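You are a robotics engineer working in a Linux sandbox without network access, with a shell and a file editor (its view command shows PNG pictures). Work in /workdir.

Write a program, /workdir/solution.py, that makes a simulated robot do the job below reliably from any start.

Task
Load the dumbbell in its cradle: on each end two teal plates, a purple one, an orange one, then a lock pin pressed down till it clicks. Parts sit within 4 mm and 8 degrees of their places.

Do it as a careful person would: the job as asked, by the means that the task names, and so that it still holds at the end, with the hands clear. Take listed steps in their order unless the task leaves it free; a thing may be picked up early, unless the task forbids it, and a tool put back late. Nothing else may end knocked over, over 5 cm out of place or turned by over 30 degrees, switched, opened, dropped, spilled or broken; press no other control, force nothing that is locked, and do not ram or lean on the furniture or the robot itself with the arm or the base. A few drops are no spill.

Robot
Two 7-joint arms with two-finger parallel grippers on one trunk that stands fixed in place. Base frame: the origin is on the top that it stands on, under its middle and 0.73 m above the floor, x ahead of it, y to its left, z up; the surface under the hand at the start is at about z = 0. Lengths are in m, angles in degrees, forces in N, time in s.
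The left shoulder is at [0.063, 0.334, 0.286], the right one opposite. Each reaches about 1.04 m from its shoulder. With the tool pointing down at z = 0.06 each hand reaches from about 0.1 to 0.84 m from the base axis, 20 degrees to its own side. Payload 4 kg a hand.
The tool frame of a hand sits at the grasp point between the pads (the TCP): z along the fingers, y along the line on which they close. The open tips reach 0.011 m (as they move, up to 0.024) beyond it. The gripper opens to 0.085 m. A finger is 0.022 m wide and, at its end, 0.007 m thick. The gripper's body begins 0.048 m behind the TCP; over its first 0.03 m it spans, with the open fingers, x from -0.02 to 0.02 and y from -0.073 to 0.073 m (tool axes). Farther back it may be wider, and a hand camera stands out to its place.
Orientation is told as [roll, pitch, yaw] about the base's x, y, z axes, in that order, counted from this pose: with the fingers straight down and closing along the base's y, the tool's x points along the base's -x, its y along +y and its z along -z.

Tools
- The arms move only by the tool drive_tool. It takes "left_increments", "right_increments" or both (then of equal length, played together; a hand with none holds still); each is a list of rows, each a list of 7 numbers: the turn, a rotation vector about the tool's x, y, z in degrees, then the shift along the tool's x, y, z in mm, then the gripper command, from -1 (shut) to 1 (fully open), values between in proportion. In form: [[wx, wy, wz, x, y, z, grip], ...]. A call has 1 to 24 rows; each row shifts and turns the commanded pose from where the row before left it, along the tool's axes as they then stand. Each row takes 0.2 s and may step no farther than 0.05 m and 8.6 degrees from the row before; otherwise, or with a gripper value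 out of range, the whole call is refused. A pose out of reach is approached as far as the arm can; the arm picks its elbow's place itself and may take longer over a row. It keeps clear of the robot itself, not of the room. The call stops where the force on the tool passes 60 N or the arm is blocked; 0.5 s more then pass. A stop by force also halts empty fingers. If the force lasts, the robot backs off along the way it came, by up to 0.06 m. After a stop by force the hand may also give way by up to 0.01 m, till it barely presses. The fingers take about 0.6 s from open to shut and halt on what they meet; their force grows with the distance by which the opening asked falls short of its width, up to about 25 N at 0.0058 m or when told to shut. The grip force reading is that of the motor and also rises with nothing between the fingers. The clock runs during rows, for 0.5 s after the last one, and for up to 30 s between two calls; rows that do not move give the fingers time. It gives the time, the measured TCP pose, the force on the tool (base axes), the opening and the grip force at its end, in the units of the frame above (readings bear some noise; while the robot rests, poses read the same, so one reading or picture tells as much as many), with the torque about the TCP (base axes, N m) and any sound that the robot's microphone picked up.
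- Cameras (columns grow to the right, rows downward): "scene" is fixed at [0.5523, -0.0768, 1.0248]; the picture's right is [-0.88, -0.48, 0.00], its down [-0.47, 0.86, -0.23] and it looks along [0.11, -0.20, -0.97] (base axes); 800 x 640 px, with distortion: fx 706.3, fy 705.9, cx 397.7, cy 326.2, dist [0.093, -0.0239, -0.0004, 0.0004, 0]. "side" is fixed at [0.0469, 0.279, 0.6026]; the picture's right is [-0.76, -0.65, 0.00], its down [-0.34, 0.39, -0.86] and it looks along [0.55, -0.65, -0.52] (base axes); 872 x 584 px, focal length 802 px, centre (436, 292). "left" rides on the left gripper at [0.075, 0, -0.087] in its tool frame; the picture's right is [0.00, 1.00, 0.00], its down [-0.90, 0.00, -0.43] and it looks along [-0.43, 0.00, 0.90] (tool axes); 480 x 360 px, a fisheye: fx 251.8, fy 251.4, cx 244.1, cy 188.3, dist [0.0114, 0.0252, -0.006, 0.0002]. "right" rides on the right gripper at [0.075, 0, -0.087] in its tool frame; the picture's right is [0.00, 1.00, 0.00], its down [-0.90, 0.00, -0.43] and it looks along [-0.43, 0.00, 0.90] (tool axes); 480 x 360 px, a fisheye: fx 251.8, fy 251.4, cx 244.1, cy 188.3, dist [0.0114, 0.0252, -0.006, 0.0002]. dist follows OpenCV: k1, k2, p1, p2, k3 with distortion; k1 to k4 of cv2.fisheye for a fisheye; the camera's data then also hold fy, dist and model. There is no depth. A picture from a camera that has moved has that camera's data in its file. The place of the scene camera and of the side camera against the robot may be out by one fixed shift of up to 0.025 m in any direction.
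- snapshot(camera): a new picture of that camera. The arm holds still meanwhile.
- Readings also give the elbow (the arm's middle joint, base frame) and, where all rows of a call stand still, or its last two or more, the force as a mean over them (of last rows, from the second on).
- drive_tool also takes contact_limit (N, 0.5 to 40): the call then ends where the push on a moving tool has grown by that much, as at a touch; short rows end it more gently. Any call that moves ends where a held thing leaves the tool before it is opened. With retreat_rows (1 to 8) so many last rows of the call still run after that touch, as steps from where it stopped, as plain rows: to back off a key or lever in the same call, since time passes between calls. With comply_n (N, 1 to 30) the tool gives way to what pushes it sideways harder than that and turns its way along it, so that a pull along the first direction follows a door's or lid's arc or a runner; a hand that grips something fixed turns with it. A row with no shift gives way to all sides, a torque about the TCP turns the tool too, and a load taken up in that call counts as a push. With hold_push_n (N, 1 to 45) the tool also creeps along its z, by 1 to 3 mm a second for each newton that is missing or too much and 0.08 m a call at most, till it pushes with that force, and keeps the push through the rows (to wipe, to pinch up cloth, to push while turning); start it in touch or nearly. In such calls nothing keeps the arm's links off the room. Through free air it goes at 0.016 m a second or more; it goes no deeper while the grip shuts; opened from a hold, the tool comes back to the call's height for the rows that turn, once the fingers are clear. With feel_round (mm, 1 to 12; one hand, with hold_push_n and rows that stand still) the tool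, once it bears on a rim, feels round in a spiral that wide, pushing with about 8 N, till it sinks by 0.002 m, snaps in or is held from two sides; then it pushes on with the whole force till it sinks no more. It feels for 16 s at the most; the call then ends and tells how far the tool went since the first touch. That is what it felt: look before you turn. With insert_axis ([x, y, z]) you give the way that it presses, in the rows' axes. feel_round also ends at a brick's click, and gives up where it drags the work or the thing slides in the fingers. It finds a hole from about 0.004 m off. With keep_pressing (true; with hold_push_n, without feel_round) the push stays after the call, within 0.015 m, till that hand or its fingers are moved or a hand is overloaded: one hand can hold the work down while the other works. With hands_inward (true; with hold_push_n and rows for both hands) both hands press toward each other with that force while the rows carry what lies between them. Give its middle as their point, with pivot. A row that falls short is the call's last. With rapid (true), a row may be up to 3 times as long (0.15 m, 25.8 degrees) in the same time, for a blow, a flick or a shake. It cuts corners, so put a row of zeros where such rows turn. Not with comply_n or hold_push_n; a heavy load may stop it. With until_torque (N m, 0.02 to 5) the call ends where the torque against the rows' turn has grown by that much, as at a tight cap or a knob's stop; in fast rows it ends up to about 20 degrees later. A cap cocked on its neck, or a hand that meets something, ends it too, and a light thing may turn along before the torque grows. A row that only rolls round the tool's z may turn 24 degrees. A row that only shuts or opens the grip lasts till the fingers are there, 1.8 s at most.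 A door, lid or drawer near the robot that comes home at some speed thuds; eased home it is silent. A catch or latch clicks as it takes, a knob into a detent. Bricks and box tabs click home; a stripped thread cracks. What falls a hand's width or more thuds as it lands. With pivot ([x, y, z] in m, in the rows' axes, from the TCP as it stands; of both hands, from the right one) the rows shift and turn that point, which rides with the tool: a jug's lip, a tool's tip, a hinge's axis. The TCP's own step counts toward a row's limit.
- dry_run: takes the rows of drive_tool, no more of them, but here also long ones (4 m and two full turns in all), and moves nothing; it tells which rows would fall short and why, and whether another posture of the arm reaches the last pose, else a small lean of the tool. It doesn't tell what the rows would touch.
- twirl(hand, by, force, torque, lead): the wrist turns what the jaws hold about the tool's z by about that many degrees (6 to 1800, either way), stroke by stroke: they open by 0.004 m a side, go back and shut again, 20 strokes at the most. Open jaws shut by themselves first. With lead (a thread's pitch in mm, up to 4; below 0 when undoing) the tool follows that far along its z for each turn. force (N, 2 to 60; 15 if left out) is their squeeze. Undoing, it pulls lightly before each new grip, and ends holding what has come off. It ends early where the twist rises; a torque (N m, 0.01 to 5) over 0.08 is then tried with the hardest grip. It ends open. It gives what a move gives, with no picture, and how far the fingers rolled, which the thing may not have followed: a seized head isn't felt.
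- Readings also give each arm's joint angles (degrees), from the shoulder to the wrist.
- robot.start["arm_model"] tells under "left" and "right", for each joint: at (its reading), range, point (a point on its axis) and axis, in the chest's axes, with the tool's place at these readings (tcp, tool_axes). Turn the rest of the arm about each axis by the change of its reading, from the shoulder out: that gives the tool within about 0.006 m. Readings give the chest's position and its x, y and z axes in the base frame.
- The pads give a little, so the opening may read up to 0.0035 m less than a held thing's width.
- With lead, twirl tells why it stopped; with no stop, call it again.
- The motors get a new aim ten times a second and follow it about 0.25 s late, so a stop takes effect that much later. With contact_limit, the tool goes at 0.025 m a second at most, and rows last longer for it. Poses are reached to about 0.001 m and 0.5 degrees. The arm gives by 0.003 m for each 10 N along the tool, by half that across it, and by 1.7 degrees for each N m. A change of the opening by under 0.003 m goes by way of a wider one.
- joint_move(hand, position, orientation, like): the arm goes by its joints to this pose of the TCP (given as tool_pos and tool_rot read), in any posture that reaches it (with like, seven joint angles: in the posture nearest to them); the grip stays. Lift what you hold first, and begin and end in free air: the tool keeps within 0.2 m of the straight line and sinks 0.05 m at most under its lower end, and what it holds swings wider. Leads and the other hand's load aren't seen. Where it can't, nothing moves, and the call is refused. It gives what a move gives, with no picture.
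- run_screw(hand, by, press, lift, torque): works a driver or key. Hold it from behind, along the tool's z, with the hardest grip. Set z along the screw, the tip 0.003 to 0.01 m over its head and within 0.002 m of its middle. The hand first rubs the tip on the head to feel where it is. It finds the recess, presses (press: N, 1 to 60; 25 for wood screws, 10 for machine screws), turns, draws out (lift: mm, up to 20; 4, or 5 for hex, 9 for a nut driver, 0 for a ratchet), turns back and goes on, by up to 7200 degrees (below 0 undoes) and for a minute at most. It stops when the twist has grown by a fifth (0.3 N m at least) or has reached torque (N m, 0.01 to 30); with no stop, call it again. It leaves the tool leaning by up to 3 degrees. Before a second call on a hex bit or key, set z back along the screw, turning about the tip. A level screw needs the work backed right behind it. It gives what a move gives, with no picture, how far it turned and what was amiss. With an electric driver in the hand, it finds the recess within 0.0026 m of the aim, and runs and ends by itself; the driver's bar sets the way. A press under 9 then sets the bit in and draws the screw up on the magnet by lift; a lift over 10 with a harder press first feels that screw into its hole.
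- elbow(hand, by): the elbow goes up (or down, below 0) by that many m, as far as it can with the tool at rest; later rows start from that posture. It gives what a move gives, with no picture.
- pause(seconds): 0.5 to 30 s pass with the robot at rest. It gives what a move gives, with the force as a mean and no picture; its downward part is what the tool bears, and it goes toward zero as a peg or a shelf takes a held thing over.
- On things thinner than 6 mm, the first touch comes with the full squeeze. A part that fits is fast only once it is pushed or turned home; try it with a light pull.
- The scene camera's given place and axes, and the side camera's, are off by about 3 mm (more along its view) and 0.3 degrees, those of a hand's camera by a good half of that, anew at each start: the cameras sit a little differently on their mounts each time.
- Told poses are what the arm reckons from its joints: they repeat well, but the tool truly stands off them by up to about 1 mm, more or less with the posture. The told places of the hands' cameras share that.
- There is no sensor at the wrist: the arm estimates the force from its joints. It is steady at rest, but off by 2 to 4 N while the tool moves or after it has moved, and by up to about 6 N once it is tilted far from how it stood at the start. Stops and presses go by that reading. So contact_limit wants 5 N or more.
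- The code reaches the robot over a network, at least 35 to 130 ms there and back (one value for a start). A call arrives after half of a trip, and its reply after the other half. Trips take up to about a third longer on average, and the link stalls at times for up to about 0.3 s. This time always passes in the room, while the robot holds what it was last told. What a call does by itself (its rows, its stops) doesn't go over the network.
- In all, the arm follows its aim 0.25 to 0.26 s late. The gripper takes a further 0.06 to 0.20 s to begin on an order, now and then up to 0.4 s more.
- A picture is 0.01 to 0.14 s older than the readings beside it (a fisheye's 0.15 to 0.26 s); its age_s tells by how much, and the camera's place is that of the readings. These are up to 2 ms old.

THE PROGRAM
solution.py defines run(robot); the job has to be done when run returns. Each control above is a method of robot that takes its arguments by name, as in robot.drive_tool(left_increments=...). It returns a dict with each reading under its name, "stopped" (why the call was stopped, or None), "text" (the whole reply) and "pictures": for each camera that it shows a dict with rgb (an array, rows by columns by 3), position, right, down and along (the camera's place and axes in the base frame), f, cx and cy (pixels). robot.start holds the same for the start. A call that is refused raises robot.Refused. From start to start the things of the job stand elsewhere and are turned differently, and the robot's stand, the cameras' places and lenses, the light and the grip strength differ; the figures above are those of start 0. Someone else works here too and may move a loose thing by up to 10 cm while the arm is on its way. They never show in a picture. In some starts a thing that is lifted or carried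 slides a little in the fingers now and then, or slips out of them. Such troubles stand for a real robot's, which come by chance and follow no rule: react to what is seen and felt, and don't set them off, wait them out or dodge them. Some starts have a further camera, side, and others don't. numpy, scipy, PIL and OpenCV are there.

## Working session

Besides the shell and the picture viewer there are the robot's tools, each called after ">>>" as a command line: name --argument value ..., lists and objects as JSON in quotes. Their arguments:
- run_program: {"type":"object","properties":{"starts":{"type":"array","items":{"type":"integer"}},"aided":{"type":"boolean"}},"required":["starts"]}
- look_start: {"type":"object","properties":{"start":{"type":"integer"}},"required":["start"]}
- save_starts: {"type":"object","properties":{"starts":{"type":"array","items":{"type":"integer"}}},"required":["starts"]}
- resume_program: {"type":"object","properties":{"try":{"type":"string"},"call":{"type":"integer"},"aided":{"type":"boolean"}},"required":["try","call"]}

Start 0 reads:
time_s: 0.0
left_tool_pos: [0.459, 0.0045, 0.3716]
left_tool_rot: [0.1, 0.1, 0.0]
left_wrist_force: [0.0, 0.0, 0.0]
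left_torque: [0.0, 0.0, 0.0]
left_finger_gap: 0.0851
left_finger_force: 0.1
left_joint angles: [33.3, 29.3, -11.5, 56.2, 5.6, 95.0, 137.2]
left_elbow: [0.234, 0.222, 0.653]
right_tool_pos: [0.4077, -0.4929, 0.3233]
right_tool_rot: [0.0, -0.1, 0.0]
right_wrist_force: [0.0, 0.0, 0.0]
right_torque: [0.0, 0.0, 0.0]
right_finger_gap: 0.0851
right_finger_force: 0.1
right_joint angles: [10.3, 12.1, 44.5, 93.0, -8.6, 78.4, -144.7]
right_elbow: [0.1522, -0.3211, 0.696]
chest position: [-0.0002, -0.0001, 0.2858]
chest axes: [[1.0, 0.0, 0.0], [0.0, 1.0, 0.0], [0.0, 0.0, 1.0]]
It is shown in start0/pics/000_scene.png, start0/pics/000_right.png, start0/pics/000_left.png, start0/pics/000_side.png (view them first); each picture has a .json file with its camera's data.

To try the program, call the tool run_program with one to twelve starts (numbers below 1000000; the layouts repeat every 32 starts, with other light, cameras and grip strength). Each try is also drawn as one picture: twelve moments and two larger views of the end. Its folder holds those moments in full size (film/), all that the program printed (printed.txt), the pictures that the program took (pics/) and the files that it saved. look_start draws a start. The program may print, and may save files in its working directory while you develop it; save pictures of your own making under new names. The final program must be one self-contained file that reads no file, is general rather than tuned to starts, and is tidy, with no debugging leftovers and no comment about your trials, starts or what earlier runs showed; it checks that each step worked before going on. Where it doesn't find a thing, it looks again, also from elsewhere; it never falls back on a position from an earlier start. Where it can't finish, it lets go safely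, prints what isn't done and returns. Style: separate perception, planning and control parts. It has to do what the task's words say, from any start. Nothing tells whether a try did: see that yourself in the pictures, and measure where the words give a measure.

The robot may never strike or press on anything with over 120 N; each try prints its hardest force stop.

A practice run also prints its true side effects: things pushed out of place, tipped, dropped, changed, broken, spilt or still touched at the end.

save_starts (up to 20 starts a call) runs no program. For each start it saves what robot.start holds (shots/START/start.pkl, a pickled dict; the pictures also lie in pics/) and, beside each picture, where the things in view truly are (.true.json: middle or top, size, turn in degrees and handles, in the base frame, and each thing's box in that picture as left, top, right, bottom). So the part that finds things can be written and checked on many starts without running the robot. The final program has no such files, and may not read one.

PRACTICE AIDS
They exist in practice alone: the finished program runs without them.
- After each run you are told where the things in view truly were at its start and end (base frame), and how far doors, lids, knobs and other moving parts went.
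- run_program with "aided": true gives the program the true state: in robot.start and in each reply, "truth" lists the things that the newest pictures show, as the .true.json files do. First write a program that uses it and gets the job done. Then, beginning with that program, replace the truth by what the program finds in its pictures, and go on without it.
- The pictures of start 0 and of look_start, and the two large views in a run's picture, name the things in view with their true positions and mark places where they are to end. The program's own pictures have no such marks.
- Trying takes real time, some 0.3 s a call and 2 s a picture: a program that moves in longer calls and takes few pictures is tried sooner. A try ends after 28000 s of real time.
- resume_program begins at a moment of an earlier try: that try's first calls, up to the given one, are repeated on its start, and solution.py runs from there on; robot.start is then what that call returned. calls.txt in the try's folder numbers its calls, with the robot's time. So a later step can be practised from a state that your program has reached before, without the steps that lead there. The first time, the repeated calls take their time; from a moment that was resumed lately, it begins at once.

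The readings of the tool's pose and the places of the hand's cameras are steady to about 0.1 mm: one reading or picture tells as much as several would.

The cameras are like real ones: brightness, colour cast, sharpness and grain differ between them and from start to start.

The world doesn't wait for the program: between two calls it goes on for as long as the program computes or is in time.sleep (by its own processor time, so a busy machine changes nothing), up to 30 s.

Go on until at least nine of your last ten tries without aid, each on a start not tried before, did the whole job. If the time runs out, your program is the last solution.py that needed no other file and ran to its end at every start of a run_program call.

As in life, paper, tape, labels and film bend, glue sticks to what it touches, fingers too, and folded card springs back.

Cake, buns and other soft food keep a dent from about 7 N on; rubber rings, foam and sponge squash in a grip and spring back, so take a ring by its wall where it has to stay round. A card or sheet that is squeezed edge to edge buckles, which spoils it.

```bash
cd /workdir; ls -laR . | head -50; nproc; free -g; python3 -c "import cv2, numpy, scipy; print(cv2.__version__, numpy.__version__, scipy.__version__)"; python3 --version; for f in start0/pics/*.json; do echo $f; cat $f; echo; done
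```

```text
.:
total 16
drwxr-xr-x  4 agent agent 4096 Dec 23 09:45 .
drwxr-xr-x 22 root  root  4096 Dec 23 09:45 ..
drwxr-xr-x  2 agent agent 4096 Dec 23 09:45 pics
drwxr-xr-x  3 agent agent 4096 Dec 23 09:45 start0

./pics:
total 8
drwxr-xr-x 2 agent agent 4096 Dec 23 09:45 .
drwxr-xr-x 4 agent agent 4096 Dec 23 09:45 ..

./start0:
total 12
drwxr-xr-x 3 agent agent 4096 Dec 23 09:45 .
drwxr-xr-x 4 agent agent 4096 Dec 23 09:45 ..
drwxr-xr-x 2 agent agent 4096 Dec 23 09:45 pics

./start0/pics:
total 2064
drwxr-xr-x 2 agent agent   4096 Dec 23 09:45 .
drwxr-xr-x 3 agent agent   4096 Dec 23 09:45 ..
-rw-r--r-- 1 agent agent    268 Jan  1  1970 000_left.json
-rw-r--r-- 1 agent agent 277701 Jan  1  1970 000_left.png
-rw-r--r-- 1 agent agent    272 Jan  1  1970 000_right.json
-rw-r--r-- 1 agent agent 256939 Jan  1  1970 000_right.png
-rw-r--r-- 1 agent agent    277 Jan  1  1970 000_scene.json
-rw-r--r-- 1 agent agent 771788 Jan  1  1970 000_scene.png
-rw-r--r-- 1 agent agent    198 Jan  1  1970 000_side.json
-rw-r--r-- 1 agent agent 776571 Jan  1  1970 000_side.png
2
               total        used        free      shared  buff/cache   available
Mem:               3           0           3           0           0           3
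Swap:              0           0           0
4.12.0 2.3.5 1.16.1
Python 3.13.15
start0/pics/000_left.json
{"position": [0.3837, 0.0053, 0.4601], "right": [0.0007, 1.0, 0.0008], "down": [0.903, -0.0009, 0.4297], "along": [0.4297, 0.0004, -0.903], "f": 251.8, "cx": 244.1, "cy": 188.3, "fy": 251.4, "dist": [0.0114, 0.0252, -0.006, 0.0002], "model": "fisheye", "age_s": 0.162}
start0/pics/000_right.json
{"position": [0.3326, -0.4929, 0.4109], "right": [-0.0005, 1.0, -0.0005], "down": [0.9018, 0.0007, 0.4322], "along": [0.4322, -0.0003, -0.9018], "f": 251.8, "cx": 244.1, "cy": 188.3, "fy": 251.4, "dist": [0.0114, 0.0252, -0.006, 0.0002], "model": "fisheye", "age_s": 0.25}
start0/pics/000_scene.json
{"position": [0.5523, -0.0768, 1.0248], "right": [-0.8785, -0.4777, 0.0], "down": [-0.4653, 0.8556, -0.2266], "along": [0.1083, -0.1991, -0.974], "f": 706.3, "cx": 397.7, "cy": 326.2, "fy": 705.9, "dist": [0.093, -0.0239, -0.0004, 0.0004, 0], "model": "radial", "age_s": 0.046}
start0/pics/000_side.json
{"position": [0.0469, 0.279, 0.6026], "right": [-0.7619, -0.6477, 0.0], "down": [-0.3356, 0.3948, -0.8552], "along": [0.5539, -0.6516, -0.5182], "f": 802.3, "cx": 436.0, "cy": 292.0, "age_s": 0.039}
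```

View /workdir/start0/pics/000_scene.png

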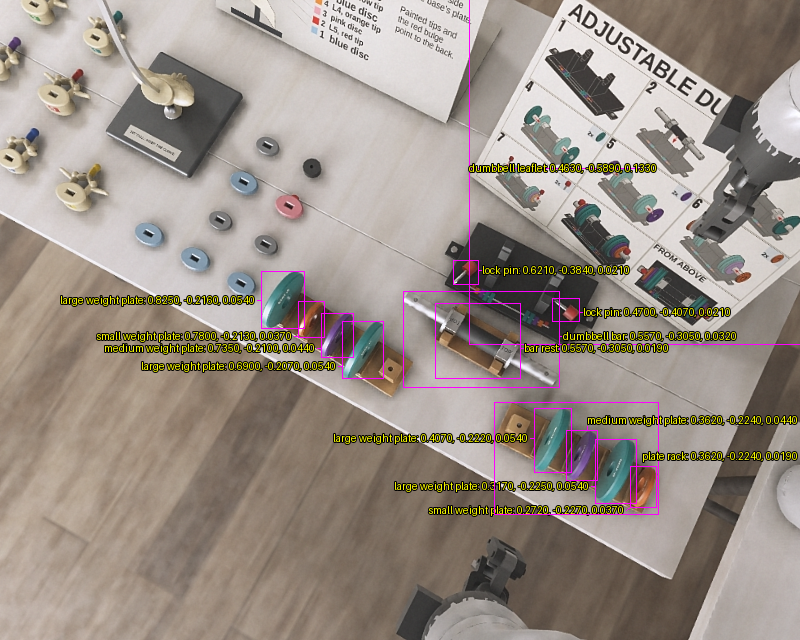

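View /workdir/start0/pics/000_side.png

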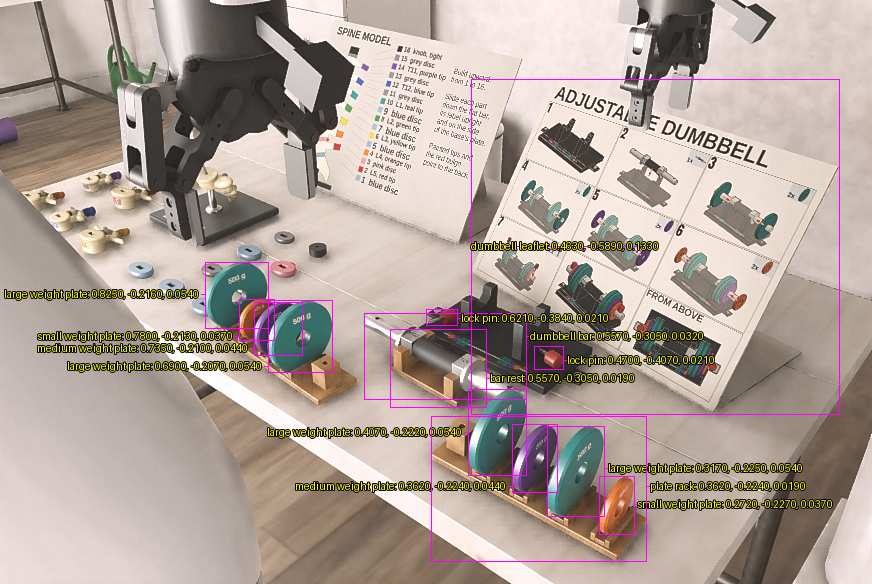

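View /workdir/start0/pics/000_left.png

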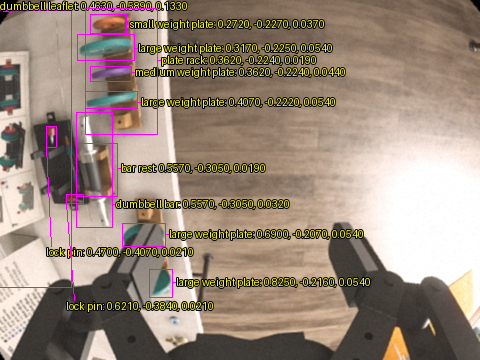

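View /workdir/start0/pics/000_right.png

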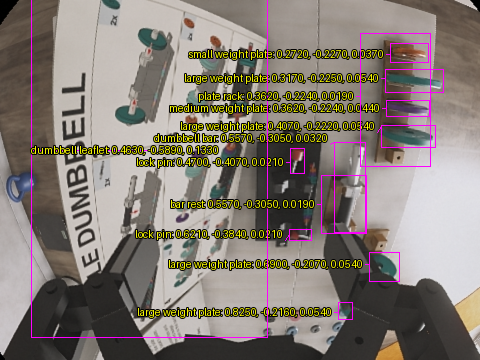

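>>> save_starts --starts '[0,1,2,3,4,5,6,7,8,9,10,11,12,13,14,15,16,17,18,19]'

```text
shots/0: start.pkl, pics/000_scene.true.json, pics/000_right.true.json, pics/000_left.true.json, pics/000_side.true.json
shots/1: start.pkl, pics/000_scene.true.json, pics/000_right.true.json, pics/000_left.true.json, pics/000_side.true.json
shots/2: start.pkl, pics/000_scene.true.json, pics/000_right.true.json, pics/000_left.true.json, pics/000_side.true.json
shots/3: start.pkl, pics/000_scene.true.json, pics/000_right.true.json, pics/000_left.true.json, pics/000_side.true.json
shots/4: start.pkl, pics/000_scene.true.json, pics/000_right.true.json, pics/000_left.true.json, pics/000_side.true.json
shots/5: start.pkl, pics/000_scene.true.json, pics/000_right.true.json, pics/000_left.true.json, pics/000_side.true.json
shots/6: start.pkl, pics/000_scene.true.json, pics/000_right.true.json, pics/000_left.true.json, pics/000_side.true.json
shots/7: start.pkl, pics/000_scene.true.json, pics/000_right.true.json, pics/000_left.true.json, pics/000_side.true.json
shots/8: start.pkl, pics/000_scene.true.json, pics/000_right.true.json, pics/000_left.true.json, pics/000_side.true.json
shots/9: start.pkl, pics/000_scene.true.json, pics/000_right.true.json, pics/000_left.true.json, pics/000_side.true.json
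shots/10: start.pkl, pics/000_scene.true.json, pics/000_right.true.json, pics/000_left.true.json, pics/000_side.true.json
shots/11: start.pkl, pics/000_scene.true.json, pics/000_right.true.json, pics/000_left.true.json, pics/000_side.true.json
shots/12: start.pkl, pics/000_scene.true.json, pics/000_right.true.json, pics/000_left.true.json, pics/000_side.true.json
shots/13: start.pkl, pics/000_scene.true.json, pics/000_right.true.json, pics/000_left.true.json, pics/000_side.true.json
shots/14: start.pkl, pics/000_scene.true.json, pics/000_right.true.json, pics/000_left.true.json, pics/000_side.true.json
shots/15: start.pkl, pics/000_scene.true.json, pics/000_right.true.json, pics/000_left.true.json, pics/000_side.true.json
shots/16: start.pkl, pics/000_scene.true.json, pics/000_right.true.json, pics/000_left.true.json, pics/000_side.true.json
shots/17: start.pkl, pics/000_scene.true.json, pics/000_right.true.json, pics/000_left.true.json, pics/000_side.true.json
shots/18: start.pkl, pics/000_scene.true.json, pics/000_right.true.json, pics/000_left.true.json, pics/000_side.true.json
shots/19: start.pkl, pics/000_scene.true.json, pics/000_right.true.json, pics/000_left.true.json, pics/000_side.true.json
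```

>>> save_starts --starts '[20,21,22,23,24,25,26,27,28,29,30,31]'

```text
shots/20: start.pkl, pics/000_scene.true.json, pics/000_right.true.json, pics/000_left.true.json, pics/000_side.true.json
shots/21: start.pkl, pics/000_scene.true.json, pics/000_right.true.json, pics/000_left.true.json, pics/000_side.true.json
shots/22: start.pkl, pics/000_scene.true.json, pics/000_right.true.json, pics/000_left.true.json, pics/000_side.true.json
shots/23: start.pkl, pics/000_scene.true.json, pics/000_right.true.json, pics/000_left.true.json, pics/000_side.true.json
shots/24: start.pkl, pics/000_scene.true.json, pics/000_right.true.json, pics/000_left.true.json, pics/000_side.true.json
shots/25: start.pkl, pics/000_scene.true.json, pics/000_right.true.json, pics/000_left.true.json, pics/000_side.true.json
shots/26: start.pkl, pics/000_scene.true.json, pics/000_right.true.json, pics/000_left.true.json, pics/000_side.true.json
shots/27: start.pkl, pics/000_scene.true.json, pics/000_right.true.json, pics/000_left.true.json, pics/000_side.true.json
shots/28: start.pkl, pics/000_scene.true.json, pics/000_right.true.json, pics/000_left.true.json, pics/000_side.true.json
shots/29: start.pkl, pics/000_scene.true.json, pics/000_right.true.json, pics/000_left.true.json, pics/000_side.true.json
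shots/30: start.pkl, pics/000_scene.true.json, pics/000_right.true.json, pics/000_left.true.json, pics/000_side.true.json
shots/31: start.pkl, pics/000_scene.true.json, pics/000_right.true.json, pics/000_left.true.json, pics/000_side.true.json
```

```bash
cd /workdir; ls shots/0 shots/0/pics; cat shots/0/pics/000_scene.true.json; python3 -c "
import pickle
s=pickle.load(open('shots/0/start.pkl','rb'))
for k,v in s.items():
    if k=='pictures':
        for c,p in v.items(): print(c,{a:(b if a!='rgb' else b.shape) for a,b in p.items()})
    else: print(k,':',v)
"
```

```text
shots/0:
pics
start.pkl

shots/0/pics:
000_left.json
000_left.png
000_left.true.json
000_right.json
000_right.png
000_right.true.json
000_scene.json
000_scene.png
000_scene.true.json
000_side.json
000_side.png
000_side.true.json
{"time_s": 0.0, "things": [{"name": "dumbbell bar", "centre": [0.557, -0.305, 0.032], "size": [0.246, 0.04, 0.04], "yaw": 178.0, "tilt": 0, "foot_top_z": [0.012, 0.052], "box": [403, 291, 559, 387]}, {"name": "large weight plate", "centre": [0.317, -0.225, 0.054], "size": [0.088, 0.088, 0.012], "yaw": -88.0, "tilt": 90, "foot_top_z": [0.01, 0.098], "box": [595, 439, 636, 503]}, {"name": "large weight plate", "centre": [0.407, -0.222, 0.054], "size": [0.088, 0.088, 0.012], "yaw": -88.0, "tilt": 90, "foot_top_z": [0.01, 0.098], "box": [534, 408, 571, 472]}, {"name": "medium weight plate", "centre": [0.362, -0.224, 0.044], "size": [0.069, 0.069, 0.01], "yaw": -88.0, "tilt": 90, "foot_top_z": [0.01, 0.079], "box": [566, 430, 597, 480]}, {"name": "small weight plate", "centre": [0.272, -0.227, 0.037], "size": [0.055, 0.055, 0.008], "yaw": -88.0, "tilt": 90, "foot_top_z": [0.01, 0.065], "box": [630, 466, 656, 507]}, {"name": "large weight plate", "centre": [0.69, -0.207, 0.054], "size":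 [0.088, 0.088, 0.012], "yaw": -94.0, "tilt": 90, "foot_top_z": [0.01, 0.098], "box": [342, 321, 383, 378]}, {"name": "large weight plate", "centre": [0.825, -0.216, 0.054], "size": [0.088, 0.088, 0.012], "yaw": -94.0, "tilt": 90, "foot_top_z": [0.01, 0.098], "box": [261, 271, 304, 328]}, {"name": "medium weight plate", "centre": [0.735, -0.21, 0.044], "size": [0.069, 0.069, 0.01], "yaw": -94.0, "tilt": 90, "foot_top_z": [0.01, 0.079], "box": [321, 313, 353, 357]}, {"name": "small weight plate", "centre": [0.78, -0.213, 0.037], "size": [0.055, 0.055, 0.008], "yaw": -94.0, "tilt": 90, "foot_top_z": [0.01, 0.065], "box": [298, 301, 324, 337]}, {"name": "lock pin", "centre": [0.47, -0.407, 0.021], "size": [0.018, 0.018, 0.042], "yaw": -102.0, "tilt": 91, "foot_top_z": [0.012, 0.031], "box": [552, 298, 579, 321]}, {"name": "lock pin", "centre": [0.621, -0.384, 0.021], "size": [0.018, 0.018, 0.042], "yaw": -18.0, "tilt": 91, "foot_top_z": [0.012, 0.031], "box": [453, 260, 478, 284]}, {"name": "dumbbell leaflet", "centre": [0.463, -0.589, 0.133], "size": [0.42, 0.193, 0.265], "yaw": 169.0, "tilt": 0, "foot_top_z": [0.0, 0.265], "box": [469, -8, 816, 344]}, {"name": "bar rest", "centre": [0.557, -0.305, 0.019], "size": [0.11, 0.06, 0.037], "yaw": 178.0, "tilt": 0, "foot_top_z": [0.0, 0.037], "box": [435, 303, 520, 378]}, {"name": "plate rack", "centre": [0.362, -0.224, 0.019], "size": [0.22, 0.06, 0.038], "yaw": -178.0, "tilt": 0, "foot_top_z": [0.0, 0.038], "box": [494, 402, 658, 514]}]}stopped : None
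text : time_s: 0.0
left_tool_pos: [0.459, 0.0045, 0.3716]
left_tool_rot: [0.1, 0.1, 0.0]
left_wrist_force: [0.0, 0.0, 0.0]
left_torque: [0.0, 0.0, 0.0]
left_finger_gap: 0.0851
left_finger_force: 0.1
left_joint angles: [33.3, 29.3, -11.5, 56.2, 5.6, 95.0, 137.2]
left_elbow: [0.234, 0.222, 0.653]
right_tool_pos: [0.4077, -0.4929, 0.3233]
right_tool_rot: [0.0, -0.1, 0.0]
right_wrist_force: [0.0, 0.0, 0.0]
right_torque: [0.0, 0.0, 0.0]
right_finger_gap: 0.0851
right_finger_force: 0.1
right_joint angles: [10.3, 12.1, 44.5, 93.0, -8.6, 78.4, -144.7]
right_elbow: [0.1522, -0.3211, 0.696]
chest position: [-0.0002, -0.0001, 0.2858]
chest axes: [[1.0, 0.0, 0.0], [0.0, 1.0, 0.0], [0.0, 0.0, 1.0]]
time_s : 0.0
left_tool_pos : [0.459, 0.0045, 0.3716]
left_tool_rot : [0.1, 0.1, 0.0]
left_wrist_force : [0.0, 0.0, 0.0]
left_torque : [0.0, 0.0, 0.0]
left_finger_gap : 0.0851
left_finger_force : 0.1
left_joint angles : [33.3, 29.3, -11.5, 56.2, 5.6, 95.0, 137.2]
left_elbow : [0.234, 0.222, 0.653]
right_tool_pos : [0.4077, -0.4929, 0.3233]
right_tool_rot : [0.0, -0.1, 0.0]
right_wrist_force : [0.0, 0.0, 0.0]
right_torque : [0.0, 0.0, 0.0]
right_finger_gap : 0.0851
right_finger_force : 0.1
right_joint angles : [10.3, 12.1, 44.5, 93.0, -8.6, 78.4, -144.7]
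right_elbow : [0.1522, -0.3211, 0.696]
chest position : [-0.0002, -0.0001, 0.2858]
chest axes : [[1.0, 0.0, 0.0], [0.0, 1.0, 0.0], [0.0, 0.0, 1.0]]
scene {'position': array([ 0.5523, -0.0768,  1.0248]), 'right': array([-0.8785, -0.4777,  0.    ]), 'down': array([-0.4653,  0.8556, -0.2266]), 'along': array([ 0.1083, -0.1991, -0.974 ]), 'f': 706.3, 'cx': 397.7, 'cy': 326.2, 'fy': 705.9, 'dist': array([ 0.093 , -0.0239, -0.0004,  0.0004,  0.    ]), 'model': 'radial', 'age_s': 0.046, 'rgb': (640, 800, 3)}
right {'position': array([ 0.3326, -0.4929,  0.4109]), 'right': array([-5.e-04,  1.e+00, -5.e-04]), 'down': array([9.018e-01, 7.000e-04, 4.322e-01]), 'along': array([ 4.322e-01, -3.000e-04, -9.018e-01]), 'f': 251.8, 'cx': 244.1, 'cy': 188.3, 'fy': 251.4, 'dist': array([ 0.0114,  0.0252, -0.006 ,  0.0002]), 'model': 'fisheye', 'age_s': 0.25, 'rgb': (360, 480, 3)}
left {'position': array([0.3837, 0.0053, 0.4601]), 'right': array([7.e-04, 1.e+00, 8.e-04]), 'down': array([ 9.030e-01, -9.000e-04,  4.297e-01]), 'along': array([ 4.297e-01,  4.000e-04, -9.030e-01]), 'f': 251.8, 'cx': 244.1, 'cy': 188.3, 'fy': 251.4, 'dist': array([ 0.0114,  0.0252, -0.006 ,  0.0002]), 'model': 'fisheye', 'age_s': 0.162, 'rgb': (360, 480, 3)}
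side {'position': array([0.0469, 0.279 , 0.6026]), 'right': array([-0.7619, -0.6477,  0.    ]), 'down': array([-0.3356,  0.3948, -0.8552]), 'along': array([ 0.5539, -0.6516, -0.5182]), 'f': 802.3, 'cx': 436.0, 'cy': 292.0, 'age_s': 0.039, 'rgb': (584, 872, 3)}
arm_model : {'left': {'at': [33.27, 29.32, -11.49, 56.22, 5.6, 95.03, 137.21], 'range': [[-175.0, 175.0], [-126.0, 126.0], [-175.0, 175.0], [2.0, 145.0], [-175.0, 175.0], [-117.0, 117.0], [-175.0, 175.0]], 'point': [[0.06, 0.33, -0.1283], [0.0629, 0.3345, 0.0], [0.1526, 0.2833, 0.1835], [0.2344, 0.2222, 0.3675], [0.3823, 0.0764, 0.386], [0.4596, 0.0045, 0.3951], [0.4592, 0.0045, 0.2277]], 'axis': [[0.0, 0.0, -1.0], [0.5486, 0.8361, 0.0], [0.4094, -0.2687, 0.8719], [0.6828, 0.724, -0.0976], [0.7306, -0.6774, 0.0859], [0.6799, 0.7333, -0.0003], [-0.0015, 0.001, -1.0]], 'slides': [False, False, False, False, False, False, False], 'tcp': [0.459, 0.0046, 0.0856], 'tool_axes': [[-1.0, 0.0009, 0.0015], [0.0009, 1.0, 0.0009], [-0.0015, 0.001, -1.0]]}, 'right': {'at': [10.32, 12.06, 44.52, 92.96, -8.64, 78.44, -144.71], 'range': [[-175.0, 175.0], [-126.0, 126.0], [-175.0, 175.0], [2.0, 145.0], [-175.0, 175.0], [-117.0, 117.0], [-175.0, 175.0]], 'point': [[0.06, -0.33, -0.1283], [0.061, -0.3353, 0.0], [0.1054, -0.3337, 0.2058], [0.1521, -0.3206, 0.4106], [0.3223, -0.4333, 0.3681], [0.4071, -0.4931, 0.347], [0.4075, -0.493, 0.1795]], 'axis': [[0.0, 0.0, 1.0], [-0.1792, 0.9838, 0.0], [-0.2056, -0.0374, -0.9779], [0.5468, 0.8243, -0.1465], [-0.7999, 0.5661, 0.1993], [0.5778, 0.8162, 0.0008], [-0.0014, 0.0, 1.0]], 'slides': [False, False, False, False, False, False, False], 'tcp': [0.4077, -0.493, 0.0375], 'tool_axes': [[-1.0, 0.0001, -0.0014], [0.0001, 1.0, 0.0], [0.0014, 0.0, -1.0]]}}
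```

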